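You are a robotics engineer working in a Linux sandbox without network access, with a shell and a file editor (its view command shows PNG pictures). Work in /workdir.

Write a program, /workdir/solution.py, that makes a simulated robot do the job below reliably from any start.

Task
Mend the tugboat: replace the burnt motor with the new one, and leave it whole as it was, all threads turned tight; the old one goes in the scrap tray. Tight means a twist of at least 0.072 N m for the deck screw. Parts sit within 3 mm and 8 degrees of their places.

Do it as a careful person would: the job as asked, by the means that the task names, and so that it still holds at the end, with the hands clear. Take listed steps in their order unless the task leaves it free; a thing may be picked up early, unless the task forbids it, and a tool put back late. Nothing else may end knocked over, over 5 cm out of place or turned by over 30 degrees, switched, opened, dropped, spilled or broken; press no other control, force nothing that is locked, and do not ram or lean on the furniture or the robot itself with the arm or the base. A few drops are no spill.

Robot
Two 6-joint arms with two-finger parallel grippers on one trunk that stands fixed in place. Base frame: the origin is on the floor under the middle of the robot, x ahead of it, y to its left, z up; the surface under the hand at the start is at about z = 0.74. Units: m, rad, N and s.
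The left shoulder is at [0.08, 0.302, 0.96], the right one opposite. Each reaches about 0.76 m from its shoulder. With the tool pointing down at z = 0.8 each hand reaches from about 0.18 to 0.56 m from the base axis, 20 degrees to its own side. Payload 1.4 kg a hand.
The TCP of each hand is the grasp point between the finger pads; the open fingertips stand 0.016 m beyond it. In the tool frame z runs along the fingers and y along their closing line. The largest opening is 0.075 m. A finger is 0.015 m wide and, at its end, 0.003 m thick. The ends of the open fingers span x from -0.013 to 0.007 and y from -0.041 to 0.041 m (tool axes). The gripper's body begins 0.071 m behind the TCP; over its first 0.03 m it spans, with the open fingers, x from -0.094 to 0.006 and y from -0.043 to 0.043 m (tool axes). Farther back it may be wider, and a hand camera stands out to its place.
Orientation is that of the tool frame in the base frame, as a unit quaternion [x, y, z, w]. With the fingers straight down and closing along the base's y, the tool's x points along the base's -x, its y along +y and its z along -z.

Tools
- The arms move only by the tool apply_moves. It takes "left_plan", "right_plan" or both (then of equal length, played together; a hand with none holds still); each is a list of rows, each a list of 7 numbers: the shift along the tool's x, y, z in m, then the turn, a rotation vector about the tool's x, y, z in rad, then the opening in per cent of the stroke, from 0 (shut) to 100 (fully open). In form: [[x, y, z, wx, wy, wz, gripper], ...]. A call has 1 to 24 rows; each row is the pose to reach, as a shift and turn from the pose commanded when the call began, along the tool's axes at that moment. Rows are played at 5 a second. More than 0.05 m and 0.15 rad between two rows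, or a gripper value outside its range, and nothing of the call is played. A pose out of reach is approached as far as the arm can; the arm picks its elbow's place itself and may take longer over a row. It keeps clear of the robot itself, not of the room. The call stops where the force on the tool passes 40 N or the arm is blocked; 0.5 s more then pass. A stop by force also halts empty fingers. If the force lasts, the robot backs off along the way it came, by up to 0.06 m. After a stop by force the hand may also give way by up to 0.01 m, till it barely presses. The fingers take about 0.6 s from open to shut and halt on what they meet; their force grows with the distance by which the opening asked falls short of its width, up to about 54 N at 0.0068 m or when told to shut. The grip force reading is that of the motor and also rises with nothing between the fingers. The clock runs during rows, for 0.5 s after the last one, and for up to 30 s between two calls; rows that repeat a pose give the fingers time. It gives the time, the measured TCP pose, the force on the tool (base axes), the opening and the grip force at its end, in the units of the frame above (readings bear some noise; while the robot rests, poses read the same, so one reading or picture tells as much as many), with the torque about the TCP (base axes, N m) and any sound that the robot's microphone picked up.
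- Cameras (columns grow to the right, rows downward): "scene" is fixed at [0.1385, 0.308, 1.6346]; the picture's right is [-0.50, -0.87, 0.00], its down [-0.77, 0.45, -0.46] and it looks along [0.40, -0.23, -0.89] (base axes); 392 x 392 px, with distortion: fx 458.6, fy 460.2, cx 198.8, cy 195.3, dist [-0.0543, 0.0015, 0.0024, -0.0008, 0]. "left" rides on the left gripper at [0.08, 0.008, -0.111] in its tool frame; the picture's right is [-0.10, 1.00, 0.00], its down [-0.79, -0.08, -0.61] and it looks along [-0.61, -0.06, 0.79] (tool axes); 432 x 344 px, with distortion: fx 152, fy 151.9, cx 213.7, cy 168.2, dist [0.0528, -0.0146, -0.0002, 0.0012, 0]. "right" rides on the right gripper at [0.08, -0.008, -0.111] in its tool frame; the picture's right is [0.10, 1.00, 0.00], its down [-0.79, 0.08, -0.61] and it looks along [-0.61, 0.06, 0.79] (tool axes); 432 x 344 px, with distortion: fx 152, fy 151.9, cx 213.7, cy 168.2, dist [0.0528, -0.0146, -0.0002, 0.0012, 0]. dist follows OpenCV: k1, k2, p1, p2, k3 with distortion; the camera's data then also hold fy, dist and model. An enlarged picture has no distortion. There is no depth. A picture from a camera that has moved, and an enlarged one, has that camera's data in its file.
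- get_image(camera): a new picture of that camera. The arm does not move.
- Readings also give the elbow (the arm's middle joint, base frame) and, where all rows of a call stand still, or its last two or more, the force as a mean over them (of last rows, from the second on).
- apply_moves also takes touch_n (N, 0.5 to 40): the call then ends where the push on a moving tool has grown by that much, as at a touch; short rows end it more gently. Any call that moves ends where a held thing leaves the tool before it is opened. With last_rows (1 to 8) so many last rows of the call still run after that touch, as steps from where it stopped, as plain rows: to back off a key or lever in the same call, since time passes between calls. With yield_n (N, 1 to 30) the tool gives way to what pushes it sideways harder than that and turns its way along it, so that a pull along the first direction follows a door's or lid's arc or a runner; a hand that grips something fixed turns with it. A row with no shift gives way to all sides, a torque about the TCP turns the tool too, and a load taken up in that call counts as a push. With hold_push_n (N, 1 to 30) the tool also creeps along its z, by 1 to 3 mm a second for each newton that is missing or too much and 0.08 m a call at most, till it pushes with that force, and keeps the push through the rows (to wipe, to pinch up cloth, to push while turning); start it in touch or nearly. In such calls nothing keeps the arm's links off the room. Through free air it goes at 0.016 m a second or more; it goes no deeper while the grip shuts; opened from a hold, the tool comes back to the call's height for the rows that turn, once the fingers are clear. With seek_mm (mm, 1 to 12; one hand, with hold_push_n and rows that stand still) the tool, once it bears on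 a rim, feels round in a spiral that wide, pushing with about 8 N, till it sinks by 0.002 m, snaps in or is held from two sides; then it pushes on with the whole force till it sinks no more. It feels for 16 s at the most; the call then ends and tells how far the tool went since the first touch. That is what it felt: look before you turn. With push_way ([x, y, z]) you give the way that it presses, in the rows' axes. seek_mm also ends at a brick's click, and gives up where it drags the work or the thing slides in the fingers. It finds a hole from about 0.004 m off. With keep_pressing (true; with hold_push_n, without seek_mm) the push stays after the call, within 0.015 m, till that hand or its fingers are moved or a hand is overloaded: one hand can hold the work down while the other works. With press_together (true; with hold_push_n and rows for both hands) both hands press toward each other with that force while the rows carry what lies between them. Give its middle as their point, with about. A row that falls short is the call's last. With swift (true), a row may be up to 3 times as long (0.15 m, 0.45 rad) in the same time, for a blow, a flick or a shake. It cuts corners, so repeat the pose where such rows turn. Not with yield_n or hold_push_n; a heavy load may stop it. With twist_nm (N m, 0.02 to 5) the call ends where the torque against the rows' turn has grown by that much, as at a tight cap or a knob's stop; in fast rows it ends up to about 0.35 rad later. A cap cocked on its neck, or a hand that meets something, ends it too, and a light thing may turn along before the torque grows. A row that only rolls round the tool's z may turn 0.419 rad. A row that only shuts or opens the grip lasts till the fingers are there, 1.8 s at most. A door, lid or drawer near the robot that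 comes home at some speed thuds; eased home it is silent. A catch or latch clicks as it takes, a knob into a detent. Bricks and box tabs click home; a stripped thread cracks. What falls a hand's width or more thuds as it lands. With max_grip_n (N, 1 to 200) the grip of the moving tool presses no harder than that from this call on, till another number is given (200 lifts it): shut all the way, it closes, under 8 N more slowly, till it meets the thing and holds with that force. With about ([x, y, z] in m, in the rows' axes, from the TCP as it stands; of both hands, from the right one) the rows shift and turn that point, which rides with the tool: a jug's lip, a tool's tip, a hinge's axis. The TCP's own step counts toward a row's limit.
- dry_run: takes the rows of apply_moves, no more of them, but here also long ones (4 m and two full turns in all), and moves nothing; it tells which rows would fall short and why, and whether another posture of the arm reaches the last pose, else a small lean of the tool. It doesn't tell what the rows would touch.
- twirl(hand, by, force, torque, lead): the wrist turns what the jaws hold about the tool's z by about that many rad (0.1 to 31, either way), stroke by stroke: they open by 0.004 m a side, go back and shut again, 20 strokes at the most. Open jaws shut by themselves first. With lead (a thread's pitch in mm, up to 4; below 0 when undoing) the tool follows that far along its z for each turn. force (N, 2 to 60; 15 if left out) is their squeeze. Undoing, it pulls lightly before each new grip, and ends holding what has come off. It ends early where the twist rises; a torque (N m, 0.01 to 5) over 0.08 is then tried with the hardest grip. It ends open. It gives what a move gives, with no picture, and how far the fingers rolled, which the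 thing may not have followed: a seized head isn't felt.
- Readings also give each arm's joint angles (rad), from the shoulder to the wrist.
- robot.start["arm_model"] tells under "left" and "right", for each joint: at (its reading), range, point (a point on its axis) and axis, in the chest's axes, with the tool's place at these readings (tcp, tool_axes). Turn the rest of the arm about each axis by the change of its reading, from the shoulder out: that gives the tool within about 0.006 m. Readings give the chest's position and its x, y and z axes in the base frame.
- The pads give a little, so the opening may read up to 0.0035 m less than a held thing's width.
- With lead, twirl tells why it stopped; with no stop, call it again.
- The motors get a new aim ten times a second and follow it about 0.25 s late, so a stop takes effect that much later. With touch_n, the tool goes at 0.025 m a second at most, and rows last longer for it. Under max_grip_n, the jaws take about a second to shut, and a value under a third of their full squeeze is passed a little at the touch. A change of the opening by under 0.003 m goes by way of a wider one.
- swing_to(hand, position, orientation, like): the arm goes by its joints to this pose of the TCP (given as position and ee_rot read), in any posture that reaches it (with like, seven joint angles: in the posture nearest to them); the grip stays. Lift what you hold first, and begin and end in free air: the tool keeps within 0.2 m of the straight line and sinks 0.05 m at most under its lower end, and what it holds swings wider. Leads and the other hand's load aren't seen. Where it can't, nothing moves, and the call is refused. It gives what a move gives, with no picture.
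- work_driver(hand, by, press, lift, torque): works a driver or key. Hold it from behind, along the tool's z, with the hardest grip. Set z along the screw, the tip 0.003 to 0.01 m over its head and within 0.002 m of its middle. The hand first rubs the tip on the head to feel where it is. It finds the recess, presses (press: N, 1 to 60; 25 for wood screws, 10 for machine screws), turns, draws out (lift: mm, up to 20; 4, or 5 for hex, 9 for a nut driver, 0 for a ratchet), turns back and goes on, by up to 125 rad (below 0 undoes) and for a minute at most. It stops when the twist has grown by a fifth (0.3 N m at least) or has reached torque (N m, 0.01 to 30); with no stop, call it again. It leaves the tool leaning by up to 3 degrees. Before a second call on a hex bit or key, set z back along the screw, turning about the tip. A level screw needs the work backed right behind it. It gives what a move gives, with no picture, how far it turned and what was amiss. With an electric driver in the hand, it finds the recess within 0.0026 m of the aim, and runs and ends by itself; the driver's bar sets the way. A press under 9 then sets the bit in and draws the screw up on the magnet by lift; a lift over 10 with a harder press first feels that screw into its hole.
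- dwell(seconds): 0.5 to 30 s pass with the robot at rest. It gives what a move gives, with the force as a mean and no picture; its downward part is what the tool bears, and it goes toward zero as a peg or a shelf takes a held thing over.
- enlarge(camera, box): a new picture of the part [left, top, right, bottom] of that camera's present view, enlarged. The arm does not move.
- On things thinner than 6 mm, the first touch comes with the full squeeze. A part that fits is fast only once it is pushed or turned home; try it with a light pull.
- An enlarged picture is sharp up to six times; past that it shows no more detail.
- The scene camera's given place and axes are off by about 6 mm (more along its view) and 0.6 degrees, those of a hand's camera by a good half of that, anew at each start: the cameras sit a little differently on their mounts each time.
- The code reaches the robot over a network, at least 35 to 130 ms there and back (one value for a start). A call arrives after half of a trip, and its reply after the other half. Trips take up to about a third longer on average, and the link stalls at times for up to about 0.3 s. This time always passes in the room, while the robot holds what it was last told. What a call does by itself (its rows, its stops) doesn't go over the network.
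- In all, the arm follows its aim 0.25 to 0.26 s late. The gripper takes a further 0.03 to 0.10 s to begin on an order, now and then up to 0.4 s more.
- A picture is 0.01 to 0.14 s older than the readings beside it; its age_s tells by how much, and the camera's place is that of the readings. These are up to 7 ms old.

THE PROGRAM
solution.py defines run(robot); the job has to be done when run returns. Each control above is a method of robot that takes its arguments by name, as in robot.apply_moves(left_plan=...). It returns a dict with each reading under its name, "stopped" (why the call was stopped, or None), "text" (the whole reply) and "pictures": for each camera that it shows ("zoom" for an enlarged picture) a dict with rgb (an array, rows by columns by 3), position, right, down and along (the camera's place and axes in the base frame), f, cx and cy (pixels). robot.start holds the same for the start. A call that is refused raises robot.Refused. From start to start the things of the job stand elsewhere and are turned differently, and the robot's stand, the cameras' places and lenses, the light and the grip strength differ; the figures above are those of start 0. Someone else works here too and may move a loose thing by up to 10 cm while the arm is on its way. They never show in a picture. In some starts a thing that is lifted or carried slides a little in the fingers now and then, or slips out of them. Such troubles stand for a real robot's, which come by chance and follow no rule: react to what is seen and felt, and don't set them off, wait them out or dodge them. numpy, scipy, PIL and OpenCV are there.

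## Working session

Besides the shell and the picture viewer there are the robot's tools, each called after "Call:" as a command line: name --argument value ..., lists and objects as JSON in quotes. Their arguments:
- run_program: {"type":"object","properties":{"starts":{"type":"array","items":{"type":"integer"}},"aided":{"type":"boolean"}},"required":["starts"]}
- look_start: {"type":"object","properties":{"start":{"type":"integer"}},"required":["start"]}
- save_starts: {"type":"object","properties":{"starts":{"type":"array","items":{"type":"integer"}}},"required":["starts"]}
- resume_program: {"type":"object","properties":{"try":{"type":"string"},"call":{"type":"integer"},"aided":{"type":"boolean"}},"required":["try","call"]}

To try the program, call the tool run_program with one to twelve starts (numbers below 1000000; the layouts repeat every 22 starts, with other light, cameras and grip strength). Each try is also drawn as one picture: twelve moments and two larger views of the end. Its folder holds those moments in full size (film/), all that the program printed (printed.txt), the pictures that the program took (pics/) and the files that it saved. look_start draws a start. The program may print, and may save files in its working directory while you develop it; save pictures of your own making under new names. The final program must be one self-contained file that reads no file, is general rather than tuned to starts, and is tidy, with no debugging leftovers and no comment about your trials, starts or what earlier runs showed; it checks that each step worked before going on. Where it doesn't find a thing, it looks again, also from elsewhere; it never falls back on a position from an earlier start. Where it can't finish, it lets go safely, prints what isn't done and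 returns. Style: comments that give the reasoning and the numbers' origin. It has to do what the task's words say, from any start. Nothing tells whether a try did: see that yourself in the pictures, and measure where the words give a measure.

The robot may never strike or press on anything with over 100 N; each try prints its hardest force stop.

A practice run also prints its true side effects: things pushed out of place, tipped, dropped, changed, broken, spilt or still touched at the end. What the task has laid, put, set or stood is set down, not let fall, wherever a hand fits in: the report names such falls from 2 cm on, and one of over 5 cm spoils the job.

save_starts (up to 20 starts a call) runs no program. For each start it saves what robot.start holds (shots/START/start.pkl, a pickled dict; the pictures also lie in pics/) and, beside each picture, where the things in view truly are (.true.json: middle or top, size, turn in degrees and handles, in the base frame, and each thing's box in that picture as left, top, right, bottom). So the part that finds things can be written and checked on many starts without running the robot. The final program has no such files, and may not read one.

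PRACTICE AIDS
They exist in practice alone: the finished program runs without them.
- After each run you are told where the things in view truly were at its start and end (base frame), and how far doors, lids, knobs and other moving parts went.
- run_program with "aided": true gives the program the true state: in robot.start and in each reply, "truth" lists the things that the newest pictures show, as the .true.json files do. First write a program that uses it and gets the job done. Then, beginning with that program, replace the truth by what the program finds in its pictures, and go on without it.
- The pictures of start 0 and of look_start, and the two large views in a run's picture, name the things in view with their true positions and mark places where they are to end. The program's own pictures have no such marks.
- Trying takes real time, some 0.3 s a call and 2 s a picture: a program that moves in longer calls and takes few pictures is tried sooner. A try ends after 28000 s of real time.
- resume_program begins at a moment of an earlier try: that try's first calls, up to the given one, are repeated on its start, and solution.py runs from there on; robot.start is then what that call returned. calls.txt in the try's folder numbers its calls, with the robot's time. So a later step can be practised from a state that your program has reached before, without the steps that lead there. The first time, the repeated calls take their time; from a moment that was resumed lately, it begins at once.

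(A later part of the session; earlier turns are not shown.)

```bash
cd /workdir/dev; cat src/f_parts.py
```

```text
# ------------------------------------------------------------------------------------------------- handling the parts

class Grip:
    """One way to hold a part: the fingertips' place on it, the hand's yaw and pitch, and its width there."""

    def __init__(self, place, yaw, pitch, width, opening, force, in_boat=True, skew=0):
        self.place, self.width, self.opening, self.force, self.in_boat = place, width, opening, force, in_boat
        self.skew, self.pose = skew, tool_at(place, down(yaw + skew, pitch))  # of the tool, in the part's frame


def motor_grips():
    """Across the can, aft of the cradle's tabs, or (on the table only) from end to end. The tips clear the ground.

    Far out the hand has to lean along the arm, however the motor lies; a skew grip then serves to bring it nearer.
    """
    for pitch, yaw in product((0, -10, 10, 20, -20, 30, 40, 46, 50, 53), (90, -90, 0, 180)):
        z = -4 + 4 * abs(np.sin(np.radians(pitch)))
        if yaw % 180 == 0:
            yield Grip((0, 6, z), yaw, pitch, 37, 52, 15, False)
            continue
        yield Grip((0, 3.5, z), yaw, pitch, 19.3, 32, 25, -10 <= pitch <= 20 if yaw == 90 else 10 <= pitch <= 30)
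        for skew, side in product((15, 28, 38, 46, 55, 63, 72), (1, -1)) if pitch >= 30 else ():
            yield Grip((0, skew / 16, z), yaw, pitch, 19.3, 46 + skew / 8, 25, False, skew * side)


# The first grips of the snap-fit parts leave room for the right hand on the bow.
GRIPS = {'wheelhouse': [Grip((0, -10, 17), yaw, pitch, 39, 54, 30) for yaw, pitch in (
             (90, -20), (90, -10), (90, -30), (-90, 15), (-90, 30), (-90, 40), (90, 0), (90, 15), (90, 30), (-90, 0))],
         'deck': [Grip((*FUNNEL, 23), yaw, pitch, 20, 36, 30)
                  for yaw, pitch in product((0, -30, 30, -60, 60, 90, -90), (20, 30, 5))],
         'clip': [Grip((0, 0, 9), yaw, pitch, 26.4, 36, 20) for yaw, pitch in (
             (90, 0), (90, -10), (90, -20), (-90, 0), (-90, 10), (-90, 20), (-90, 30), (90, 10), (90, 20), (90, 30))],
         'new motor': list(motor_grips()), 'burnt motor': list(motor_grips())}
# Where on the hull, and with what lean, the right hand keeps the boat down while these parts are pulled.
SNAP_FITS = {'wheelhouse': ((0, -57, 52), 55), 'clip': ((-2, -31, 50), 62)}


def backed(T, distance):
    """The tool pose drawn back along its fingers."""
    return T @ pose((0, 0, -distance))


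class Handler(Bench):
    """Takes parts off the boat, lays them down, picks them up and puts them on."""
    HOVER = 50  # above a part's grip or seat: where the hand arrives, clear of everything on the boat
    LOW_HOVER = 36  # the same on the table, clear of the part itself and of the tray's rim

    def __init__(self, robot):
        super().__init__(robot)
        self.holding = None  # the right hand's pose while it keeps the boat down

    def aim_at(self, arm, goal):
        """Come down in stages to a pose in the air near the boat, which may depend on what the looks show."""
        for _ in range(3):
            way = between(arm.aim, raised(goal(), 16), 10) + [raised(goal(), dz) for dz in (13, 10, 10)]
            arm.follow(way, free=False)
            seen = self.look(arm)
            arm.creep(raised(goal(), 5))
            arm.creep(goal())
            if seen and np.linalg.norm(arm.astray[:2]) < 1.5:
                return
        if not seen:
            raise Failed(f'the {arm.name} hand does not make out the boat')

    def hold_boat(self, place, lean):
        """Press the right hand's shut fingertips on the boat, leaning far over to leave room for the left hand."""
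        arm = self.right
        choices = [tool_at(apply(self.hull, place), down(yaw, lean) @ rot(UP * np.pi / 2)) for yaw in (55, 45, 65)]
        T = next((T for T in choices if arm.margin(T, raised(T, 45)) > .05), None)
        if T is None:
            raise Failed('the right hand does not reach the boat')
        self.out.discard(arm)
        self.swing(arm, backed(raised(T, 30), 25), 0)
        self.look(arm)
        self.aim_at(arm, lambda: raised(T, 10))
        arm.move(raised(T, -2), 3, free=False)
        arm.press(8)
        self.holding = T
        arm.press(22, 8)

    def release_boat(self):
        if self.holding is not None:
            T, self.holding = self.holding, None
            self.right.follow([raised(T, z) for z in (0, 5, 10, 17)] + [backed(raised(T, 25), d) for d in (0, 12, 25)])
            self.rest(self.right)

    def close_on(self, arm, name, grip, where):
        """Shut the fingers on a part that stands at this pose. Returns whether they hold it."""
        arm.jaws(0, grip.force)
        extra = arm.gap - grip.width
        if not -3.5 < extra < 3.5 + abs(grip.skew) / 3:
            arm.jaws(grip.opening)
            return False
        # The fingers bring it to their middle and turn it their way, but for 4 degrees to each mm of extra width.
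        T = inv(arm.true) @ where @ level(yaw=grip.skew - np.clip(grip.skew, -4 * abs(extra), 4 * abs(extra)))
        T[1, 3] -= apply(T, grip.place)[1]
        arm.load, arm.grip, arm.taken = (name, T), grip, T
        return True

    def check_load(self, arm):
        """Measure how the part sits in the fingers. Returns whether it is still much as it was taken.

        Each measurement starts from that pose, so that their errors do not add up. A part can only slide along the
        pads, mostly downward, and tip about the closing line; such poses have to fit clearly better to be believed.
        """
        name, T, best, seen = arm.load[0], arm.taken, .3, 20
        view = arm.lens.shoot(arm.eye, apply(arm.load[1], SHAPES[name].corners), 16,
                              [Body(hand_shape(arm.gap), np.eye(4))])
        for tilts in ((), (0,), np.linspace(.12, .48, 4), np.linspace(-.12, -.48, 4)):
            body = Body(SHAPES[name], T, (1.2, 1.2, 2.5, .04, .04, .06))
            if len(tilts):
                view.place_body(body, 12, [tool_at(TIP + sink * UP, rot([0, tilt, 0])) @ T
                                           for tilt, sink in product(tilts, range(-1, 12, 3))])
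            view.fit([body], spans=(14, 9, 6, 4, 3, 2))
            seen = max(seen, body.seen)  # so that a pose gains nothing by hiding its edges behind the fingers
            if body.matched / seen > best and abs(body.T[1, 3] - T[1, 3]) < 3:
                best, arm.load = body.matched / seen + .14, (name, body.T)
            if best > .86:
                break
        self.note('load', name, round(best - .14, 2), difference(T, arm.load[1]))
        return best > .55 and (np.array(miss(T, arm.load[1])) < (4.5, 8)).all()

    def rise(self, arm, height=30):
        """Go straight up by this much, or as far as the arm reaches."""
        poses = [raised(arm.aim, dz) for dz in (3, 6, 10, 15, *np.linspace(22, height, 3), height)]
        poses = [T for T in poses if arm.chain.margin(arm.joints(T, arm.planned)[0]) > arm.OVERREACH + .01]
        if poses:
            arm.follow(poses)

    # Choosing grips and places

    def ease(self, arm, grip, T, heights=None):
        """The arm's joint margin for a part at T, or -1 if the hand would touch something there."""
        if heights is not None and self.clearance(T @ grip.pose, hand_points(grip.opening), heights) < 0:
            return -1
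        tool = T @ (inv(arm.load[1]) if arm.load and grip is arm.grip else grip.pose)
        return arm.margin(tool, raised(tool, self.HOVER if heights is None else self.LOW_HOVER))

    def home_ways(self, name):
        """The grips with which the left hand can work on a part at its place in the boat, the least cramped first."""
        eases = {grip: min(self.ease(self.left, grip, HOME[name]), .12) for grip in GRIPS[name] if grip.in_boat}
        least = max(.03, .7 * max(eases.values()))
        grips = sorted((grip for grip in eases if eases[grip] > least), key=lambda grip: -eases[grip])
        if not grips:
            raise Failed(f'the left hand does not reach the place of the {name}')
        return [(self.left, grip) for grip in grips]

    def access(self, name, T, way, heights):
        """The ease of taking a loose part at T; it is slight where the boat would hide the part from the hand."""
        arm, grip = way
        eye = apply(raised(T @ grip.pose, self.LOW_HOVER), arm.eye[:3, 3])
        hidden = self.boat().hides(apply(T, SHAPES[name].corners), eye, 0).mean() > .4
        return min(self.ease(arm, grip, T, heights), .06 if hidden else .2)

    def takers(self, name, ways, tried):
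        """The ways, not yet tried twice, in which a loose part can be taken: straight grips and bent arms first."""
        heights = self.heights([name])
        eases = {way: self.access(name, self.loose[name], way, heights) for way in ways if tried.count(way) < 2}
        return sorted((way for way in eases if eases[way] > .05), key=lambda way: abs(way[1].skew) / 100 - eases[way])

    def parking(self, name, arm, grip, ways, barred=()):
        """A pose on the bare mat, near the boat, where this arm and grip can lay a part for one of the ways."""
        shape, heights, free = SHAPES[name], self.heights([name]), self.chart.bare.copy()
        for body in self.known([name]):
            free &= ~self.chart.cover(apply(body.T, body.shape.corners), 0 if body.shape is STAND else 22)
        room = self.chart.distance(free)
        points = np.r_[shape.corners, box((-18, 0, 18), (-18, 0, 18), (0,)) + grip.place]
        turns = range(-150, 181, 30) if 'motor' in name else (0, 20, -20, 45, -45, 90, -90)
        spots = [(np.hypot(x + 40, y - 40) + abs(turn), x, y, turn)
                 for x, y, turn in product(range(-190, 150, 16), range(-300, 250, 16), turns)
                 if room[self.chart.cells(np.array([x, y]))] > 20
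                 and all(np.hypot(*(place - (x, y))) > 50 for place in barred)]
        for _, x, y, turn in sorted(spots):
            T = level(x, y, -shape.corners[:, 2].min(), turn)
            if (room[self.chart.cells(apply(T, points))].min() > 14 and self.ease(arm, grip, T, heights) > .12
                    and any(self.access(name, T, way, heights) > .12 for way in ways)):
                return T
        return None

    def tray_spot(self, arm, grip):
        """A pose in the scrap tray, as near its middle as may be, where this arm and grip can lay the burnt motor.

        The hand reaches farther if the motor comes down on one end; the other end then drops by 15 mm at most.
        """
        tray, heights = self.loose['scrap tray'], self.heights(['burnt motor'])
        outward = unit(tray[:2, 3] - arm.shoulder[:2])
        for shift, tilt, turn in product((0, 12), (0, .2, .4), (0, 20, -20, 45, -45, 70, -70)):
            T = level(*(tray[:2, 3] - shift * outward), 0, bearing(outward) + turn - hand_yaw(grip.pose))
            T = T @ pose(R=rot(-tilt * grip.pose[:3, 1]))
            T = raised(T, TRAY_FLOOR[0, 2] - apply(T, BURNT_MOTOR.corners)[:, 2].min())
            if self.ease(arm, grip, T, heights) > .1:
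                return T
        return None

    # On the table

    def lay_down(self, arm, T):
        """Lower the load from just above until it stands at T, let go and rise.

        The height may be several mm off, so the hand goes on until it lags by more than friction accounts for.
        """
        name, G = arm.load[0], inv(arm.load[1])
        arm.follow(between(arm.aim, raised(T @ G, 12), 7) + between(raised(T @ G, 12), T @ G, 2), free=False)
        for _ in range(7):
            if arm.astray[2] < -2.4:
                break
            arm.move(raised(arm.aim, -2), 1, free=False)
        self.note('laid', name)
        if arm.true[2, 3] > (T @ G)[2, 3] + 14:
            self.rise(arm)
            raise Blocked(f'the hand is stopped too high to let the {name} go')
        arm.press(2)
        self.loose[name] = level(*(arm.true @ inv(G))[:2, 3], T[2, 3], heading(arm.true @ inv(G)))
        arm.release()
        self.rise(arm, self.LOW_HOVER - 4)

    def park(self, arm, ways):
        """Lay the load on the mat, where it can be taken again in one of these ways.

        The place is chosen afresh after a look from above it; those that the hand does not get to are left out.
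        """
        name, chosen, barred = arm.load[0], None, []
        for _ in range(16):
            T = self.parking(name, arm, arm.grip, ways, barred)
            if T is None:
                break
            hover = raised(T @ inv(arm.load[1]), self.LOW_HOVER)
            try:
                if chosen is not None and miss(T, chosen)[0] < 35 and miss(T, chosen)[1] < 25:
                    if arm.meets([hover, raised(hover, -self.LOW_HOVER - 8)]):
                        raise Blocked('the robot is in the way')
                    arm.move(hover)
                    return self.lay_down(arm, T)
                chosen = T
                self.travel(arm, hover)
                self.check_load(arm)
                self.look(arm)
                self.chart.add(arm.shoot(screens=self.screens(arm)), self.known())
            except Blocked:
                barred.append(T[:2, 3])
                chosen = None
        raise Failed(f'there is no place to put the {name} down')

    def pick_up(self, name, arm, grip, again):
        """Take a loose part, unless it turns out to lie elsewhere; then its new place is noted.

        From a low angle as few as four in ten of its edges may show. That will do once it has been looked for again.
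        """
        likeness = .36 if again else self.LIKENESS

        def goal(height=0):
            return raised(self.loose[name] @ grip.pose, height)
        self.travel(arm, goal(self.LOW_HOVER), grip.opening)
        self.look(arm)
        if not self.locate(arm, name, 16, likeness):
            return self.find(name)
        if self.ease(arm, grip, self.loose[name], self.heights([name])) < .02:
            return None
        arm.move(goal(32), 8)
        arm.creep(goal(24))
        if not self.locate(arm, name, 6, likeness):
            return self.find(name)
        arm.creep(goal(14))
        arm.creep(goal())
        if self.close_on(arm, name, grip, self.loose[name]):
            self.chart.bare |= self.chart.cover(apply(self.loose.pop(name), SHAPES[name].corners), 15)
        self.rise(arm, self.LOW_HOVER - 4)
        return self.check_load(arm) if arm.load else self.find(name)

    def fetch(self, name, wanted):
        """Get a part into a hand in one of the ways that wanted() lists, laying it elsewhere first if need be."""
        tried = []
        for _ in range(10):
            ways, arm = wanted(), next((arm for arm in (self.left, self.right) if arm.load), None)
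            if arm and (arm, arm.grip) in ways:
                return arm
            if arm:
                self.park(arm, ways)
                tried = []
                continue
            way = next(iter(self.takers(name, ways, tried)), None)
            if way is None:
                others = self.takers(name, list(product((self.left, self.right), GRIPS[name])), tried)
                way = next((way for way in others if self.parking(name, *way, ways) is not None), None)
            if way is None:
                self.find(name)
                raise Failed(f'neither hand can take the {name} where it lies')
            try:
                self.pick_up(name, *way, bool(tried))
            except Blocked:
                tried.append(way)
            tried.append(way)
        raise Failed(f'the {name} could not be picked up')

    def scrap(self):
        """Lay the burnt motor in the scrap tray; where the left hand does not reach that, the right one takes over."""
        def wanted():
            holder = [(arm, arm.grip) for arm in (self.left, self.right) if arm.load]
            return ([way for way in holder if self.tray_spot(*way) is not None]
                    or [way for way in product((self.left, self.right), GRIPS['burnt motor'])
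                        if way[1].opening < 40 and self.tray_spot(*way) is not None])
        for _ in range(6):
            arm = self.fetch('burnt motor', wanted)
            T, before = self.tray_spot(arm, arm.grip), self.loose['scrap tray']
            self.travel(arm, raised(T @ inv(arm.load[1]), self.LOW_HOVER))
            self.check_load(arm)
            self.look(arm)
            if not self.locate(arm, 'scrap tray', 25):
                self.find('scrap tray')
                continue
            T = pose(self.loose['scrap tray'][:3, 3] - before[:3, 3]) @ T
            if arm.margin(raised(T @ inv(arm.load[1]), self.LOW_HOVER)) > .02:
                arm.move(raised(T @ inv(arm.load[1]), self.LOW_HOVER - 4), 8)
                return self.lay_down(arm, T)
        raise Failed('the hand does not get to the scrap tray')

    # On the boat

    def pull(self, arm):
        """Pull a snap fit apart, harder by steps; they let go at 10 to 12 N. Returns whether it did."""
        self.link.heard, height = '', arm.true[2, 3]
        for force in (8, 12, 16, 20, 24):
            arm.press(-force, 4 - force)
            if 'pop' in self.link.heard or arm.true[2, 3] > height + 6:
                return True
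        return False

    def take_off(self, name):
        """Pull a part straight up off the boat with the left hand; against a snap fit the right one keeps the boat."""
        (arm, grip), seat = self.home_ways(name)[0], self.crooked.get(name, HOME[name])

        def goal(height=0):
            return raised(self.hull @ seat @ grip.pose, height)
        self.travel(arm, goal(self.HOVER), grip.opening)
        self.look(arm)
        if name in SNAP_FITS:
            self.hold_boat(*SNAP_FITS[name])
        for _ in range(3):
            self.aim_at(arm, lambda: goal(24))
            arm.creep(goal(), 5)
            if self.close_on(arm, name, grip, self.hull @ seat) and (name not in SNAP_FITS or self.pull(arm)):
                break
            arm.release()
            self.rise(arm, 40)
        else:
            raise Failed(f'the {name} does not come off')
        self.fitted.remove(name)
        self.crooked.pop(name, None)
        arm.follow(between(arm.aim, goal(14), 3) + [goal(height) for height in (19, 25, 31, 38, 38)], free=False)
        self.release_boat()
        self.check_load(arm)
        self.look(arm)

    def seat_of(self, arm, name, fallen=False):
        """The pose in the hull of a part that is at or near its place, by a hand's camera; None if it isn't seen.

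        One that has fallen may lie 20 mm off and lean. The hull hides half of the edges of the small parts, while its
        bare rim passes for half of the deck's.
        """
        others = [(SHAPES[n], HOME[n]) for n in self.fitted - {name} if name != 'wheelhouse' or n == 'deck']
        screens = [*arm.screens(), *self.screens(arm), Body(CLOSED_HULL, self.hull, riders=others)]
        start, best = self.hull @ HOME[name], (.7 if name == 'deck' else .45, None)
        view = arm.shoot(apply(start, SHAPES[name].corners), 26 if fallen else 14, screens)
        for reach, height in product((0, 22) if fallen else (0,), (0, 4, 8, 14) if fallen else (0, 4, 8)):
            body = Body(SHAPES[name], raised(start, height), (2, 2, 2, .08, .08, .08))
            if reach:
                view.place_body(body, reach, [body.T @ pose(R=rot([0, roll, yaw]))
                                              for roll, yaw in product(np.linspace(-.4, .4, 5), (-.2, 0, .2))])
            view.fit([body], spans=(14, 9, 6, 4, 3, 2))
            if body.share > best[0] + reach / 200:  # the wider the search, the better a look-alike may fit
                best = body.share + .05, inv(self.hull) @ body.T
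        return best[1]

    def put_on(self, name, wary):
        """Lower the load into its place, press it home and let go. Returns whether it was heard to snap in.

        It stays in the hand if it twice comes to rest too high or, when wary, if it has slid or fails to snap.
        """
        arm, clear = self.left, 10 if 'motor' in name else 16  # mm above its seat at which it begins to enter

        def goal(height=0):
            return raised(self.hull @ HOME[name], height) @ inv(arm.load[1])

        def loose():
            return name in SNAP_FITS and 'snap' not in self.link.heard
        self.travel(arm, goal(self.HOVER - 5))
        for _ in range(2):
            self.look(arm)
            if not self.check_load(arm) and wary:
                break
            self.aim_at(arm, lambda: goal(clear + 3))
            self.link.heard, force = '', 0
            arm.creep(goal(clear - 3), 2)
            arm.move(goal(), 2, free=False)
            self.note('down', name)
            while force < (24 if loose() else 8):
                arm.press(force + 4, force)
                force += 4
            for start in (force, 2):  # a part that was pressed askew may only snap once the hand eases off
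                arm.press(2, start)
            snapped = name in SNAP_FITS and not loose()
            if not snapped:
                self.look(arm)
                self.check_load(arm)
            self.note('pressed', name, difference(self.hull @ HOME[name], arm.true @ arm.load[1]))
            if snapped or arm.true[2, 3] < goal(2.7)[2, 3] and not (wary and loose()):
                arm.release()
                self.fitted.add(name)
                self.rise(arm, 40)
                return snapped
            self.rise(arm, 36)
        return False
```

```bash
cd /workdir/dev; cat src/g_job.py src/h_run.py; cat inject.py; cat final.py; cat build.sh
```

```text
# ------------------------------------------------------------------------------------------------------------ the job

class Job(Handler):
    LEANS = (20, 28)  # degrees; the first keeps the fingers' slanted backs off the funnel, the second reaches farther
    SCREW_OPENING = 20  # clear of the 8 mm head and of the deck's rim, 15 mm from the aft screw
    SCREW_POINT = TIP + (3, 0, 0)  # of the leaning fingertips, the part that comes lowest
    THREAD = 1800  # degrees from free to seated: 4 mm of thread with a pitch of 0.8 mm
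    FULL_GRIP = 200  # lifts the limit on the grip

    def __init__(self, robot):
        super().__init__(robot)
        self.lean, self.seated = self.LEANS[0], {}  # how high each screw's head was seen before it was undone
        self.driven = {screw: 0. for screw in SCREWS}  # degrees clockwise since it was last seated or free
        self.idle = {screw: [] for screw in SCREWS}  # twists read while it ran free
        self.missing = None  # a part that has slipped out and is not yet found, and where the fingers then were

    def begin(self):
        for arm in (self.right, self.left):
            self.rest(arm)
        if self.hull is None:
            self.find_stand()
        for arm in (self.right, self.left):
            arm.calibrate()
        self.survey()
        for name in ('scrap tray', 'new motor'):
            self.find(name)

    # Screws

    def on_screw(self, screw, yaw, z):
        return tool_at(apply(self.hull, (*SCREWS[screw], z)), down(yaw, self.lean), self.SCREW_POINT)

    def reach_screw(self, screw):
        """Bring the left hand over a screw. Returns the yaws, at most 150 degrees apart, between which it can turn."""
        for self.lean in self.LEANS:
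            good = [yaw for yaw in range(-120, 91, 5) if self.left.margin(self.on_screw(screw, yaw, 56)) > .11]
            yaws = max(np.split(good, np.flatnonzero(np.diff(good) > 5) + 1), key=len)
            if len(yaws) > 22:
                break
        if len(yaws) < 13:
            raise Failed(f'the left hand cannot turn the {screw} screw')
        middle, half = yaws.mean(), min(np.ptp(yaws), 150) / 2
        self.travel(self.left, self.on_screw(screw, middle, 90), self.SCREW_OPENING)
        self.look(self.left)
        self.left.move(self.on_screw(screw, middle, 68), 10)
        return middle - half, middle + half

    def arc(self, screw, start, end, z, step=8.):
        count = int(np.ceil(abs(end - start) / step))
        return [self.on_screw(screw, yaw, z) for yaw in np.linspace(start, end, 1 + count)[1:]]

    def hop(self, screw, yaw):
        """Lift the open fingers clear of the head and turn them to this yaw."""
        arm, now = self.left, hand_yaw(self.left.aim)
        poses = [self.on_screw(screw, now, z) for z in (58, 64, 66) if z > apply(arm.aim, self.SCREW_POINT)[2]]
        arm.follow(poses + self.arc(screw, now, yaw, 66, 19) + [self.on_screw(screw, yaw, 63)], swift=True)

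    def straddle(self, screw, yaw, z, look):
        """Come down round a screw's head with the fingers open."""
        arm = self.left
        self.hop(screw, yaw)
        if look and not self.look(arm) and not self.look(arm):
            raise Failed('the boat is not to be seen sitting in its stand')
        arm.follow([self.on_screw(screw, yaw, z + dz) for dz in (6, 3, 1, 0, 0)], free=False)

    def stroke(self, screw, end, force, **options):
        """Grip a screw's head, turn to this yaw while pressing down, and let go.

        Returns the twist against the fingers at the end, or None if they did not get there holding the head.
        """
        arm, twist = self.left, None
        arm.jaws(0, force)
        before = arm.true
        if 6 < arm.gap < 10:  # the head is 8 mm wide
            z = min(apply(arm.aim, self.SCREW_POINT)[2] + 1, apply(before, self.SCREW_POINT)[2])
            if arm.follow(self.arc(screw, hand_yaw(arm.aim), end, z), 4.5, free=False, **options):
                twist = arm.value('torque')[2]
            self.driven[screw] -= np.degrees(difference(before, arm.true)[5])
        self.note('turned', screw, abs(np.degrees(difference(before, arm.true)[5])), twist or 0)
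        arm.jaws(self.SCREW_OPENING)
        return twist

    def head_height(self, screw, yaw):
        """How high a screw's head is: where the line of sight to it passes the screw's axis. None if it isn't seen."""
        arm, axis = self.left, np.array(SCREWS[screw])
        for turn in (0, -25, -50):
            self.hop(screw, yaw + turn)
            self.look(arm)
            cap = Body(SCREW_CAP, self.hull @ level(*axis, 57), (1, 1, 0, 0, 0, 0))
            view = arm.shoot(cap.T[:3, 3], 14)
            view.place_body(cap, 5, [cap.T])
            view.fit([cap], spans=(6, 4, 3, 2))
            eye, place = apply(inv(self.hull), [view.camera[:3, 3], cap.T[:3, 3]])
            ray = place - eye
            nearest = eye + ray * ((axis - eye[:2]) @ ray[:2]) / (ray[:2] @ ray[:2])
            self.note('head', screw, cap.share, nearest)
            if cap.share > .4 and np.linalg.norm(nearest[:2] - axis) < 2.5:
                return nearest[2]
        raise Failed(f'the {screw} screw is not to be seen in its hole')

    def undo(self, screw):
        """Turn a screw out of its thread; it stays standing in the deck's hole, its head 4 mm higher."""
        low, high = self.reach_screw(screw)
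        self.seated.setdefault(screw, self.head_height(screw, high))
        twist, needed = 0, self.THREAD + 100
        for count in range(60):
            self.straddle(screw, low, 53, count % 4 == 0 or twist is None)
            twist = self.stroke(screw, high, self.FULL_GRIP if self.driven[screw] > -200 else 25)
            turned = -self.driven[screw]
            if turned > needed:
                short = self.seated[screw] + 4 - self.head_height(screw, high)
                # The two heights may be 1.3 mm off together; more of that is granted the longer it has been turned.
                if short < 1.3 * turned / self.THREAD:
                    self.driven[screw] = 0
                    return self.rise(self.left)
                needed = turned + min(short, 4) / 4 * self.THREAD
                if needed > 3 * self.THREAD:
                    break
        raise Failed(f'the {screw} screw does not come loose')

    def run_in(self, screw, low, high):
        """Turn a screw in until it begins to resist. The twists read on the way are those of the joints' friction."""
        twist = 0
        for count in range(40):
            share = self.driven[screw] / self.THREAD
            self.straddle(screw, high, max(53, 55.5 - 4 * share), count % 4 == 0 or twist is None)
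            twist = self.stroke(screw, low, 25 if share < .75 else self.FULL_GRIP, twist_nm=.07)
            if share < .75 and twist is not None:
                self.idle[screw].append(twist)
            elif share > 1.3 or share >= .75 and (twist is None or twist > np.median(self.idle[screw]) + .07):
                return
        raise Failed(f'the {screw} screw does not run in')

    def tighten(self, screw):
        """Run a screw in, then go on by 40 degrees at a time until the twist has twice been 0.11 N m over the idle one.

        That is the 0.072 asked for plus the scatter of the readings. The twist grows by about 0.04 with each stroke.
        Longer ones won't do: once the pads slip, at 0.1 to 0.2 N m, they roll along the head and drag the boat.
        """
        low, high = self.reach_screw(screw)
        self.run_in(screw, low, high)
        arm, twists = self.left, []
        while sum(twist > np.median(self.idle[screw]) + .11 for twist in twists) < 2:
            if len(twists) > 30:
                raise Failed(f'the {screw} screw does not go tight')
            self.straddle(screw, low, 53, True)
            deck = apply(arm.true, self.SCREW_POINT)[2]  # fingertips that drag on it shift the boat
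            arm.follow([self.on_screw(screw, low, deck + 1)] * 2, free=False)
            arm.jaws(15)  # to pass inside the deck's rim
            arm.follow(self.arc(screw, low, low + 40, deck + 1) + [self.on_screw(screw, low + 40, deck - 1)] * 2,
                       free=False)
            twists.append(self.stroke(screw, low, self.FULL_GRIP) or 0)
        if self.driven[screw] < .9 * self.THREAD and self.head_height(screw, high) > self.seated[screw] + 2:
            raise Failed(f'the {screw} screw jams before it is down')
        print(f'The {screw} screw is tight at {max(twists) - np.median(self.idle[screw]):.2f} N m.')
        self.rise(arm)

    # Parts

    def remove(self, name):
        if name in self.fitted:
            self.take_off(name)
        if self.left.load:
            self.park(self.left, [(self.left, self.left.grip)])

    def scrap_motor(self):
        if 'burnt motor' in self.fitted:
            self.take_off('burnt motor')
        if not self.scrapped():
            self.scrap()

    def scrapped(self):
        if 'burnt motor' not in self.loose:
            return False
        place = apply(inv(self.loose['scrap tray']), self.loose['burnt motor'][:3, 3])
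        return (np.abs(place[:2]) < TRAY_FLOOR[1, :2]).all()

    def inspect(self, name):
        """Look how a part sits on the boat, and note it unless that is safely within the 3 mm and 8 degrees asked."""
        self.look(self.left)
        seat = self.seat_of(self.left, name)
        self.note('seat', name, seat is not None and difference(HOME[name], seat))
        if seat is None:
            raise Failed(f'the {name} is not to be seen in its place')
        shift, turn = miss(seat, HOME[name])
        print(f'The {name} sits {shift:.1f} mm and {turn:.1f} degrees from its place.')
        if shift > 2.7 or turn > 7:
            self.crooked[name] = seat

    def install(self, name):
        """Fetch a part and put it on; take it off again as long as it does not sit right."""
        for count in range(7):
            if name in self.crooked:
                self.take_off(name)
            if name not in self.fitted:
                self.fetch(name, lambda: self.home_ways(name))
                if self.put_on(name, count < 2):
                    return print(f'The {name} has snapped home.')
            if self.left.load:  # laid down, it can be taken with a fresh grip
                self.park(self.left, self.home_ways(name))
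                continue
            self.inspect(name)
            if name not in self.crooked:
                return
        raise Failed(f'the {name} does not sit in its place')

    # Mishaps

    def recover(self):
        """Get the hands into the open, and find a part that has slipped out: back on the boat, or on the table."""
        for arm in self.out:
            if arm.load and arm.gap < arm.grip.width - 3.5:
                self.missing = arm.load[0], apply(arm.true, TIP)
                arm.release()
            if apply(arm.true, TIP)[2] < 100:
                self.rise(arm, 35)
        self.release_boat()
        if self.missing is None:
            return
        (name, place), arm, seat = self.missing, self.left, None
        if (np.abs(place[:2]) < STAND.corners[:, :2].max(0) + 10).all():
            self.travel(arm, raised(self.hull @ HOME[name] @ self.home_ways(name)[0][1].pose, self.HOVER), 54)
            self.look(arm)
            seat = self.seat_of(arm, name, True)
        if seat is None:
            self.fitted.discard(name)
            self.find(name)
        else:  # however well it lies, it has not been pressed home
            self.fitted.add(name)
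            self.crooked[name] = seat
        self.missing = None

    def give_up(self):
        """Leave things safe: the boat let go, any part laid down, and the arms drawn back."""
        actions = [self.release_boat]
        for arm in (self.left, self.right):
            actions += [lambda arm=arm: arm.load and self.park(arm, [(arm, arm.grip)]), lambda arm=arm: self.rest(arm)]
        for action in actions:
            try:
                action()
            except (Failed, self.link.robot.Refused) as error:
                print(f'While drawing back: {error}')

    def attempt(self, text, step):
        for count in range(4):
            try:
                if count:
                    self.recover()
                step()
                return True
            except (Failed, self.link.robot.Refused) as error:
                print(f'While trying to {text}: {error}')
        return False

    def note(self, *a):
        pass

    def steps(self):
        return [('find the boat, the tray and the new motor', self.begin),
                ('take the wheelhouse off', lambda: self.remove('wheelhouse')),
                ('undo the aft screw', lambda: self.undo('aft')),
                ('undo the fore screw', lambda: self.undo('fore')),
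                ('take the deck off', lambda: self.remove('deck')),
                ('take the clip off', lambda: self.remove('clip')),
                ('put the burnt motor in the scrap tray', self.scrap_motor),
                ('put the new motor in', lambda: self.install('new motor')),
                ('put the clip on', lambda: self.install('clip')),
                ('put the deck on', lambda: self.install('deck')),
                ('tighten the aft screw', lambda: self.tighten('aft')),
                ('tighten the fore screw', lambda: self.tighten('fore')),
                ('put the wheelhouse on', lambda: self.install('wheelhouse')),
                ('move the hands clear', lambda: self.rest(self.left))]


def run(robot):
    job = Job(robot)
    steps = job.steps()
    while steps and job.attempt(*steps[0]):
        steps.pop(0)
    if steps:
        job.give_up()
        print('Not done: ' + '; '.join(text for text, _ in steps) + '.')
    else:
        print('The tugboat is mended.')
"""practice only: makes a held part drop once, to exercise the recovery"""
import devrun as D
from dbg import *
def install(J,plan):
    """plan: {(part,'boat'|'table'): height in mm above the grip at which it drops, or ('carry', n-th call)}"""
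    z0={}; close=Job.close_on; call=Link.call
    def close_on(s,arm,name,grip,where):
        r=close(s,arm,name,grip,where); z0[arm]=[(name,'boat' if where[2,3]>20 else 'table'),arm.true[2,3],0]; return r
    def c(s,name,**k):
        r=call(s,name,**k)
        for arm in (J.left,J.right):
            key=arm.name+'_plan'
            if name=='apply_moves' and key in k and arm.load and arm in z0 and z0[arm][0] in plan and arm.true[2,3]>z0[arm][1]+20:
                z0[arm][2]+=1
                if z0[arm][2]>=plan[z0[arm][0]]:
                    del plan[z0[arm][0]]; D.say(f'  #{D.spy().n} DROP',z0[arm][0],'tip',apply(arm.true,TIP))
                    call(s,name,**{key:[[0,0,0,0,0,0,min(100,(arm.gap+14)/.75)]]*3})
                    r=call(s,name,**{key:[[0,0,0,0,0,0,0]]*4})
        return r
    Job.close_on=close_on; Link.call=c
import re,subprocess
s=open('/workdir/dev/tug.py').read()
s=s.replace('''    def note(self, *a):
        pass

''','')
s=''.join(l for l in s.splitlines(True) if 'self.note(' not in l)
assert 'note(' not in s
open('/workdir/solution.py','w').write(s)
print(len(s.splitlines()),'lines'); subprocess.run('python3 -m pyflakes /workdir/solution.py; python3 -m pycodestyle --max-line-length=120 /workdir/solution.py | head',shell=True)
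#!/bin/bash
cd /workdir/dev; cat src/[a-z]_*.py > tug.py; python3 -m pyflakes tug.py 2>/dev/null; awk 'length>120{print "long line " NR}' tug.py
```

```bash
cd /workdir/dev; cat src/e_bench.py; cat devrun.py
```

```text
# ------------------------------------------------------------------------------------------------------------- bench

Viewpoint = namedtuple('Viewpoint', 'camera screens')


class Chart:
    """The table from above, in square cells: which have been seen, and which of those show the bare mat."""
    CELL = 3.
    PLACES = np.mgrid[-290:350:CELL, -480:380:CELL, 0:1][..., 0].transpose(1, 2, 0)

    def __init__(self):
        self.seen, self.bare = np.zeros((2, *self.PLACES.shape[:2]), bool)

    def cells(self, points):
        cells = np.round((points[..., :2] - self.PLACES[0, 0, :2]) / self.CELL).astype(int)
        return tuple(np.moveaxis(cells.clip(0, np.array(self.seen.shape) - 1), -1, 0))

    def cover(self, corners, grow=0.):
        """The cells under a convex thing, grown by so many mm."""
        outline = cv2.convexHull(np.column_stack(self.cells(corners)[::-1]).astype('i4'))
        cells = cv2.fillConvexPoly(np.zeros(self.seen.shape, 'u1'), outline, 1)
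        return self.distance(cells == 0) <= grow

    def distance(self, cells):
        """For each of these cells, how far the nearest other one is, in mm."""
        return self.CELL * cv2.distanceTransform(cells.astype('u1'), cv2.DIST_L2, 5).clip(0, 999)

    def add(self, view, known):
        """Enter what a view shows between the known bodies. Returns the cells in which it shows something else."""
        places = self.PLACES.reshape(-1, 3)
        shown = view.shows(places + .5 * UP, known, 4).reshape(self.seen.shape)
        shown &= unit(view.camera[:3, 3] - self.PLACES)[..., 2] > .4  # a flatter look smears things too much
        sample = shown & (self.bare | ~self.seen) & (np.linalg.norm(self.PLACES, axis=2) < 300)
        if sample.sum() < 200:
            return np.zeros_like(shown)
        colour = view.sample(view.pixels(self.PLACES))
        tint = colour / (colour.sum(2, keepdims=True) + 1)  # a shadow leaves the tint as it is
        other = np.linalg.norm(tint - np.median(tint[sample], axis=0), axis=2) > .05
        other = cv2.medianBlur(other.astype('u1'), 3) > 0
        self.seen |= shown
        self.bare[shown] = ~other[shown]
        return shown & other

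    def spots(self, cells, width, count):
        """The places where a patch of about this width stands out most from its surroundings."""
        core, round_it = (cv2.GaussianBlur(cells.astype('f4'), (0, 0), width / self.CELL * k) for k in (.3, .8))
        merit = core - 1.5 * round_it
        peaks = (merit == cv2.dilate(merit, np.ones((int(width / self.CELL) | 1,) * 2, 'u1'))) & (merit > .08)
        return self.PLACES[peaks][np.argsort(-merit[peaks])][:count]


class Bench:
    """What is known of the things on the table, how to find them, and how to move among them."""
    RESTS = {'left': ((270, 430, 980), 30), 'right': ((260, -300, 980), 0)}  # base frame; out of the other arm's way
    HULL_PLAY = (1, 1, .2, .002, .002, .015)  # in the stand's chocks
    LIKENESS = .58  # share of a thing's edges that have to show; look-alikes stay under a half

    def __init__(self, robot):
        self.link = Link(robot)
        self.left, self.right = Arm(self.link, 'left'), Arm(self.link, 'right')
        self.scene, self.chart = Lens(self.link, 'scene'), Chart()
        self.hull = None  # its pose, once the stand is found
        self.fitted = {'wheelhouse', 'deck', 'clip', 'burnt motor'}
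        self.crooked = {}  # poses in the hull of those of them that do not sit right
        self.loose = {}  # poses of the things that lie on the table
        self.out = {self.left, self.right}  # arms that are neither at rest nor holding the boat

    def boat(self):
        closed = 'deck' in self.fitted
        parts = sorted(self.fitted & {'deck', 'wheelhouse'} if closed else self.fitted)
        return Body(CLOSED_HULL if closed else OPEN_HULL, self.hull, self.HULL_PLAY,
                    [(SHAPES[name], self.crooked.get(name, HOME[name])) for name in parts])

    def known(self, without=()):
        fixed = [] if self.hull is None else [Body(STAND, np.eye(4)), self.boat()]
        return fixed + [Body(SHAPES[name], T) for name, T in self.loose.items() if name not in without]

    def screens(self, camera_arm=None):
        """What of the robot may stand in a camera's way."""
        return [body for arm in (self.left, self.right) if arm is not camera_arm
                for body in (*arm.screens(), arm.limbs())]

    def look(self, arm):
        """Measure the hand's pose against the stand and the boat. Returns whether that worked."""
        stand, boat, *others = self.known()
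        view = arm.shoot(np.r_[STAND.corners, gunwale(60)], 6 + 2 * arm.unsure, self.screens(arm) + others)
        if arm.learn(view, [stand, boat]):
            self.hull = boat.T
            return True
        return False

    # Moving

    def heights(self, without=()):
        """How high the things on the table may reach, for each cell of the chart."""
        bare, heights = self.chart.bare.copy(), np.zeros(self.chart.bare.shape)
        for body in self.known():
            bare |= self.chart.cover(apply(body.T, body.shape.corners), 15)
        for body in self.known(without):
            for shape, T in body.riders:
                for solid in shape.solids:
                    corners = apply(body.T @ T, solid.corners)
                    top = corners[:, 2].max() * self.chart.cover(corners, 3)
                    if shape is TRAY:
                        top[self.chart.cover(apply(body.T, TRAY_FLOOR))] = TRAY_FLOOR[0, 2]
                    heights = np.maximum(heights, top)
        # Other things count as tall as the screwdriver's handle; behind the boat they may rise like the leaflet.
        leaflet = 2.7 * self.chart.distance(~bare) * (self.chart.PLACES[..., 0] > 60)
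        other = ~bare & (self.chart.seen | (leaflet > 0))
        return np.maximum(heights, cv2.dilate(other * leaflet.clip(34, 280), np.ones((3, 3))))

    def clearance(self, T, points, heights):
        """By how many mm these points of a tool at T clear the things on the table and the robot's own frame.

        That reaches 170 mm ahead and 865 mm high (found with dry runs).
        """
        points = apply(T, points)
        frame = (apply(self.link.stand, points)[:, ::2] - (178, 873)).max(1)
        return min((points[:, 2] - heights[self.chart.cells(points)]).min(), frame.min())

    def travel(self, arm, goal, opening=None):
        """Go to a pose by the joints, as low as clears everything, so that a part that slips out does not fall far."""
        for other in self.out - {arm}:
            self.rest(other)
        self.out.add(arm)
        self.swing(arm, goal, opening)

    def swing(self, arm, goal, opening=None):
        arm.opening, arm.trim = arm.opening if opening is None else opening, np.zeros(3)
        start, end = arm.planned, arm.joints(goal)[0]
        if arm.chain.margin(end) < 0:
            raise Blocked(f'the {arm.name} arm does not reach')
        heights, points, s, best = self.heights(), arm.outline(), np.linspace(0, 1, 60)[:, None], (-np.inf, None)
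        for lift in (0, .04, .08, .12, .17, .23, .3, .4, .5):  # rad at the shoulder, taken back at the wrist
            path = start + (end - start) * (s if lift == 0 else ((s - .12) / .76).clip(0, 1))
            path += lift * (np.minimum(s, 1 - s) / .18).clip(0, 1) * [0, -1, 0, 1, 0, 0]
            poses = [arm.pose_at(q) for q in path.clip(*(arm.chain.range + [.01, -.01]).T)]
            clear = [self.clearance(T, points, heights) for T in poses]
            spare = min(clear) - min(14, clear[0] - 2, clear[-1] - 2)
            if spare > 0 and not arm.meets(poses[3::4]):
                best = spare, poses
                break
            if min(spare, 0) > best[0] + 1:
                best = min(spare, 0), poses
        spare, poses = best
        if spare < -25:  # up to this, the heights may just be on the safe side
            raise Blocked(f'there is no clear way for the {arm.name} hand')
        rows = [arm.aim]
        for T, following in zip(poses, poses[1:]):
            if (np.array(miss(rows[-1], following)) > ((16, 5) if arm.load else (30, 7))).any():
                rows.append(T)
        if not arm.follow(rows[1:] + [goal] * 2) and miss(arm.true, goal)[0] > 30:
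            raise Blocked(f'the {arm.name} arm was stopped on its way')

    def rest(self, arm):
        place, yaw = self.RESTS[arm.name]
        self.out.discard(arm)
        self.swing(arm, inv(self.link.stand) @ pose(place, down(yaw)))

    # Finding

    def scene_view(self):
        """The table in the scene camera, whose pose is corrected by the stand where that shows."""
        expected, screens = inv(self.link.stand) @ self.scene.pose, self.screens()
        if self.hull is not None and not self.scene.checked:
            bodies = self.known()[:2]
            view = self.scene.shoot(expected, STAND.corners, 40, screens)
            view.swing_camera(bodies, 25 * view.f / np.linalg.norm(expected[:3, 3]))
            view.fit(bodies, np.diag([6, 6, 6, .01, .01, .01]) ** 2, expected=expected)
            if bodies[0].share > .6:
                expected, self.scene.pose, self.scene.checked = view.camera, self.link.stand @ view.camera, True
        return self.scene.shoot(expected, box((-260, 260), (-400, 300), (0,)), 0, screens)

    def lookout(self, arm, place):
        """A pose from which the hand's camera sees this place just short of the fingertips, from 260 mm above it."""
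        way = place - arm.shoulder[:2]
        for pitch in (25, 15, 35, 5, 45, 55):
            ray = np.r_[unit(way) * np.tan(np.radians(pitch + 15)), -1]
            axes = down(bearing(way), pitch)
            T = tool_at(np.r_[place, 0] - 260 * ray, axes, arm.eye[:3, 3])
            if arm.margin(T) > .05 and (self.hull is None or self.clearance(T, arm.outline(), self.heights()) > 15):
                return T
        return None

    def views(self):
        """Wide views of the table and the lenses that took them: first those for which no arm has to move."""
        for arm in self.out:
            yield arm.lens, arm.shoot(screens=self.screens(arm))
        yield self.scene, self.scene_view()
        for arm, place in ((self.left, (-110, 60)), (self.left, (110, 60)),
                           (self.right, (-110, -200)), (self.right, (110, -200))):
            T = self.lookout(arm, place)
            if T is not None:
                self.travel(arm, T)
                if self.hull is not None:
                    self.look(arm)
                yield arm.lens, arm.shoot(screens=self.screens(arm))
        for arm in list(self.out):
            self.rest(arm)
        yield self.scene, self.scene_view()

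    def match(self, lens, view, shape, T, reach, yaws, known, riders=()):
        """Fit a shape that lies within reach mm of T, in an enlarged part of a view. Returns its share and pose."""
        corners, near = apply(T, shape.corners), len(yaws) < 9
        if not near:  # it may be turned any way
            corners = post(*T[:2, 3], np.linalg.norm(shape.corners[:, :2], axis=1).max(), 0, corners[:, 2].max())
        view = lens.shoot(view.camera, corners, reach + 4, [*view.screens, *known])
        # Where a hand's own pose is in doubt, the thing may seem to float or to lean; far from where the hand last saw
        # the stand, its pitch may be off by 0.05 rad. Only the tray is large enough to tell its height by its size.
        arm, doubt = {arm.lens: arm for arm in (self.left, self.right)}.get(lens), 1
        if arm:
            blind = .05 * min(1, np.abs(arm.q - arm.looked_at).max())
            doubt = max(1, .7 * arm.unsure, blind * np.linalg.norm(T[:2, 3] - view.camera[:2, 3]))
        heights = range(-12, 13, 4) if near and shape is TRAY else (0,)
        body = Body(shape, T, (8, 8, .5 + doubt, .01 + doubt / 300, .01 + doubt / 300, .2), riders)
        view.place_body(body, reach, [raised(T, z) @ level(yaw=yaw) for z, yaw in product(heights, yaws)], doubt / 8)
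        view.fit([body], spans=(12, 8, 5, 3, 2) if doubt > 3 or len(heights) > 1 else (6, 4, 3, 2))
        return body.share * (body.seen > (.2 if near else .4) * len(body.edges(view.camera[:3, 3]))), body.T

    def search(self, shape, places, reach, riders=()):
        """The pose of a shape that stands near one of the places that a view suggests, or None if no view shows it."""
        for lens, view in self.views():
            known, best = self.known(), (0, None)
            for place in places(view):
                start = level(*place[:2], -shape.corners[:, 2].min())
                share, T = self.match(lens, view, shape, start, reach, range(0, 360, 8), known, riders)
                if share > best[0] and not any(body.hides(T[None, :3, 3] * [1, 1, 0] + 2 * UP, T[:3, 3] + 99 * UP, 0)[0]
                                               for body in known if body.shape is not TRAY):
                    best = share, T
                if best[0] > .75:
                    break
            if best[0] > self.LIKENESS:
                return best[1]
        return None

    def find(self, name):
        """Look for a loose thing among the unexplained patches of about its size."""
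        shape, before = SHAPES[name], self.loose.pop(name, None)
        width = np.sqrt(np.ptp(shape.corners[:, :2], axis=0).prod())

        def patches(view):
            return view.on_level(view.pixels(self.chart.spots(self.chart.add(view, self.known()), width, 5)), 10)
        try:
            T = self.search(shape, patches, 8 + .35 * width)
        finally:
            if before is not None:  # it is looked at again before it is touched
                self.loose[name] = before
        if T is None:
            raise Failed(f'the {name} is not to be seen standing on the table')
        turned = name in ('wheelhouse', 'clip') and abs(heading(T if before is None else inv(before) @ T)) > 90
        self.loose[name] = level(*T[:2, 3], -shape.corners[:, 2].min(), heading(T) + 180 * turned)  # ends look alike

    def locate(self, arm, name, reach, likeness=LIKENESS):
        """Measure a loose thing afresh with a hand's camera. Returns whether it is within reach mm of where it was."""
        T, view = self.loose[name], Viewpoint(arm.true @ arm.eye, arm.screens() + self.screens(arm))
        start = level(*T[:3, 3], heading(T))
        share, T = self.match(arm.lens, view, SHAPES[name], start, reach, range(-16, 17, 8), self.known([name]))
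        if share > likeness:
            self.loose[name] = level(*T[:3, 3], heading(T))
        return share > likeness

    def find_stand(self):
        """Look for the boat under the largest blue patches, one of which is the roof of its wheelhouse."""
        def roofs(view):
            tint = view.smooth / (view.smooth.sum(2, keepdims=True) + 30)
            blue = (tint[..., 2] > tint[..., 1] + .06) & (tint[..., 2] > tint[..., 0] + .12)
            _, _, sizes, middles = cv2.connectedComponentsWithStats(blue.astype('u1'))
            places = view.on_level(middles[1:][np.argsort(-sizes[1:, cv2.CC_STAT_AREA])[:8]], 84)
            return places[np.linalg.norm(places[:, :2], axis=1) < 300]
        riders = [(CLOSED_HULL, np.eye(4)), (DECK, HOME['deck']), (WHEELHOUSE, HOME['wheelhouse'])]
        T = self.search(STAND, roofs, 45, riders)
        if T is None:
            raise Failed('the boat is not to be seen')
        found = level(*T[:2, 3], 0, heading(T))
        self.link.stand, self.hull = self.link.stand @ found, np.eye(4)
        for arm in (self.left, self.right):
            arm.aim = inv(found) @ arm.aim

    def survey(self):
        """Chart the table round the stand, looking from more places while over a tenth of it is unseen."""
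        near = self.chart.cover(box((-200, 200), (-300, 240), (0,))) & ~self.chart.cover(STAND.corners, 45)
        for _, view in self.views():
            self.chart.add(view, self.known())
            if self.chart.seen[near].mean() > .9:
                break

"""development wrapper: logs, overlays, snapshots"""
from dbg import *
import traceback, os
TIMES=[]
class Spy:
    def __init__(s,robot,n=0): s.r=robot; s.start=robot.start; s.n=n; s.truth={}; s.Refused=robot.Refused; s.note(robot.start); s.pics=0
    def note(s,r):
        T=r.get('truth') or []
        for name in {t['name'] for t in T if 'centre' in t}: s.truth[name]=[dict(t,at=s.n) for t in T if t['name']==name and 'centre' in t]
    def __getattr__(s,name):
        f=getattr(s.r,name)
        def g(**k):
            t=time.time(); r=f(**k); s.note(r); TIMES.append((name,len(k.get('left_plan') or k.get('right_plan') or ()),time.time()-t,r.get('clock'),list(r.get('pictures') or ())))
            s.pics+=name in('enlarge','get_image'); s.n+=1
            for l in r['text'].split('\n'):
                if any(w in l for w in ('heard','out of reach','would meet','stopped','left the')): print(f'   #{s.n} ! {l[:200]}')
            return r
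        return g
J=None; K=[0]; DEPTH=[0]
def spy(): return J.link.robot
def origin():
    p=J.link.stand[:2,3]; return np.r_[np.round((p-[15,26])/50)*50+[15,26],740]
DATA=[]
def rec(s,r,*a,**k): DATA.append((s.name,s.chain,s.command,s.read,s.q,s.value('force'),s.value('torque'),k.get('free',True)))
def where(*names):
    for n,ts in spy().truth.items():
        if any(x in n for x in names):
            for t in sorted(ts,key=lambda t:t['centre'][1]):
                print(f"   T@{t['at']}",n,1000*np.array(t['centre'])-origin(),'yaw',t['yaw'],'tilt',t['tilt'],np.array(t['foot_top_z'])*1000-740)
def state(arm,tag=''):
    print(f'   #{spy().n} {tag} {arm.name} tip',apply(arm.true,TIP),'off',fmt(difference(arm.aim,arm.true)),'F',np.array(arm.value('force')),'M',np.round(arm.value('torque'),2).tolist(),'gap %.1f ff %.1f'%(arm.gap,arm.value('finger_force')))
def hook(cls,name,after):
    f=getattr(cls,name)
    def g(s,*a,**k):
        r=f(s,*a,**k); after(s,r,*a,**k); return r
    setattr(cls,name,g)
def trace(cls,*names):
    for name in names:
        if not hasattr(cls,name): continue
        def mk(f,name):
            def g(s,*a,**k):
                print(f'#{spy().n} '+'.'*DEPTH[0]+name,*[x.name if isinstance(x,Arm) else fT(x) if getattr(x,"shape",0)==(4,4) else x for x in a if not callable(x) and not isinstance(x,list)])
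                DEPTH[0]+=1
                try: return f(s,*a,**k)
                finally: DEPTH[0]-=1
            return g
        setattr(cls,name,mk(getattr(cls,name),name))
def onfit(v,r,bodies,*a,**k):
    K[0]+=1; txt=' '.join(f'{b.matched}/{b.seen}' for b in bodies)
    cv2.imwrite(f'v{K[0]:03d}.jpg',draw(v,bodies,1.5,f'v{K[0]} #{spy().n} {txt}')[:,:,::-1],[1,88])
    pickle.dump((v.rgb,v.f,v.centre,v.camera,[b.T for b in bodies]),open(f'v{K[0]:03d}.pkl','wb'))
    print(f'      v{K[0]} {txt} cam',fmt(r[0]),'body',fT(bodies[-1].T))
OUT=sys.stdout
def say(*a): print(*a,file=OUT); print(*a)
Grip.__repr__=lambda g:f'Grip(place {np.round(g.place,1)} {fT(g.pose)} w{g.width} skew{g.skew})'
def install():
    sys.stdout=open('log.txt','w',buffering=1)
    hook(View,'fit',onfit); hook(Arm,'press',lambda s,r,*a,**k: state(s,f'press{a}')); hook(Job,'check_load',lambda s,r,a,*b,**k: (print('   load',a.load and fT(inv(a.load[1]))),where('hull',a.load[0] if a.load else 'hull')))
    hook(Arm,'calibrate',lambda s,r: print('   eye',s.name,s.eye[:3,3]))
    hook(Arm,'jaws',lambda s,r,*a,**k: state(s,'jaws'))
    hook(Arm,'move',lambda s,r,*a,**k: state(s,'move'))
    
    trace(Job,'travel','rest','find','find_stand','survey','hold_boat','release_boat','take_off','park','lay_down','pick_up','put_on','undo','tighten','check_load','scrap','fetch','recover','inspect')
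    def note(s,*a):
        a=[fmt(x) if getattr(x,'shape',0)==(6,) else round(float(x),2) if isinstance(x,float) else x for x in a]
        state(s.left,'NOTE '+' '.join(map(str,a)))
        if a[0] in('turned','head'): where('deck screw')
        if a[0] in('seat','pressed'): where('hull',a[1])
    Job.note=note
def snapshot(tag):
    r=J.link.robot; J.link.robot=None
    pickle.dump((J,r.n,r.truth),open(f'snap_{tag}.pkl','wb')); J.link.robot=r
    (say if tag in('fail',13) else print)(f'SNAP {tag} at call {r.n} pics {r.pics} clock',J.link.reading.get('clock'))
def start(robot):
    global J
    install(); J=Job(Spy(robot)); return J
def resume(robot,run,tag):
    global J
    install(); J,n,truth=pickle.load(open(f'/workdir/runs/{run}/snap_{tag}.pkl','rb')); J.link.robot=Spy(robot,n); J.link.robot.truth=truth
    J.link.heard=''; J.__dict__.setdefault('driven',{'aft':0.,'fore':0.}); J.__dict__.setdefault('idle',{'aft':[],'fore':[]})
    return J
def steps(first=0,last=99):
    try:
        for k,(text,f) in enumerate(J.steps()):
            if first<=k<=last:
                print('=====',k,text)
                def g():
                    try: f()
                    except Exception as e: traceback.print_exc(file=sys.stdout); say(f'  #{spy().n} step',k,repr(e)); snapshot(f'err{spy().n}'); raise
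                if not J.attempt(text,g): raise Failed('gave up at '+text)
                snapshot(k)
                where('hull','deck','wheelhouse','motor','clip','scrap')
        return True
    except Exception as e: traceback.print_exc(file=sys.stdout); say('FAIL',repr(e)); snapshot('fail')
    finally: chartpic(); pickle.dump(TIMES,open('times.pkl','wb'))
def chartpic():
    h=J.heights(); save(cv2.resize(np.dstack([np.clip(h*2.5,0,255),J.chart.bare*120,~J.chart.seen*150]).astype('u1')[::-1,::-1],None,fx=2,fy=2,interpolation=0),'chart.png')

def zoom(arm,points,margin,name,b=None,k=1.5):
    v=arm.shoot(points,margin); im=cv2.resize(v.rgb,None,fx=k,fy=k,interpolation=cv2.INTER_CUBIC)
    save(tile([im,draw(v,b,k,name)],2) if b else im,name+'.png'); pickle.dump((v.rgb,v.f,v.centre,v.camera,J.hull,arm.true),open(name+'.pkl','wb')); return v
def truepose(name):
    t=spy().truth.get({'deck':'boat deck','clip':'motor clip'}.get(name,name))
    if not t: return '?'
    t=t[0]; return f"T@{t['at']} {1000*np.array(t['centre'])-origin()} yaw {t['yaw']-90} tilt {t['tilt']}"
_install=install
def install():
    _install()
    def loc(s,r,arm,name,*a): print('   LOC',name,r,fT(s.loose[name]@level(0,4.2*('motor' in name))),truepose(name),'unsure %.1f elbow %.2f'%(arm.unsure,arm.q[2]))
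    hook(Job,'locate',loc)
    hook(Job,'find',lambda s,r,name: print('   FOUND',name,fT(s.loose[name]@level(0,4.2*('motor' in name))),truepose(name)))
def gname(g): return f'Grip(yaw {hand_yaw(g.pose)-g.skew:.0f} pitch {np.degrees(np.arcsin(-g.pose[2,0])):.0f} skew {g.skew})'
Grip.__repr__=gname
```

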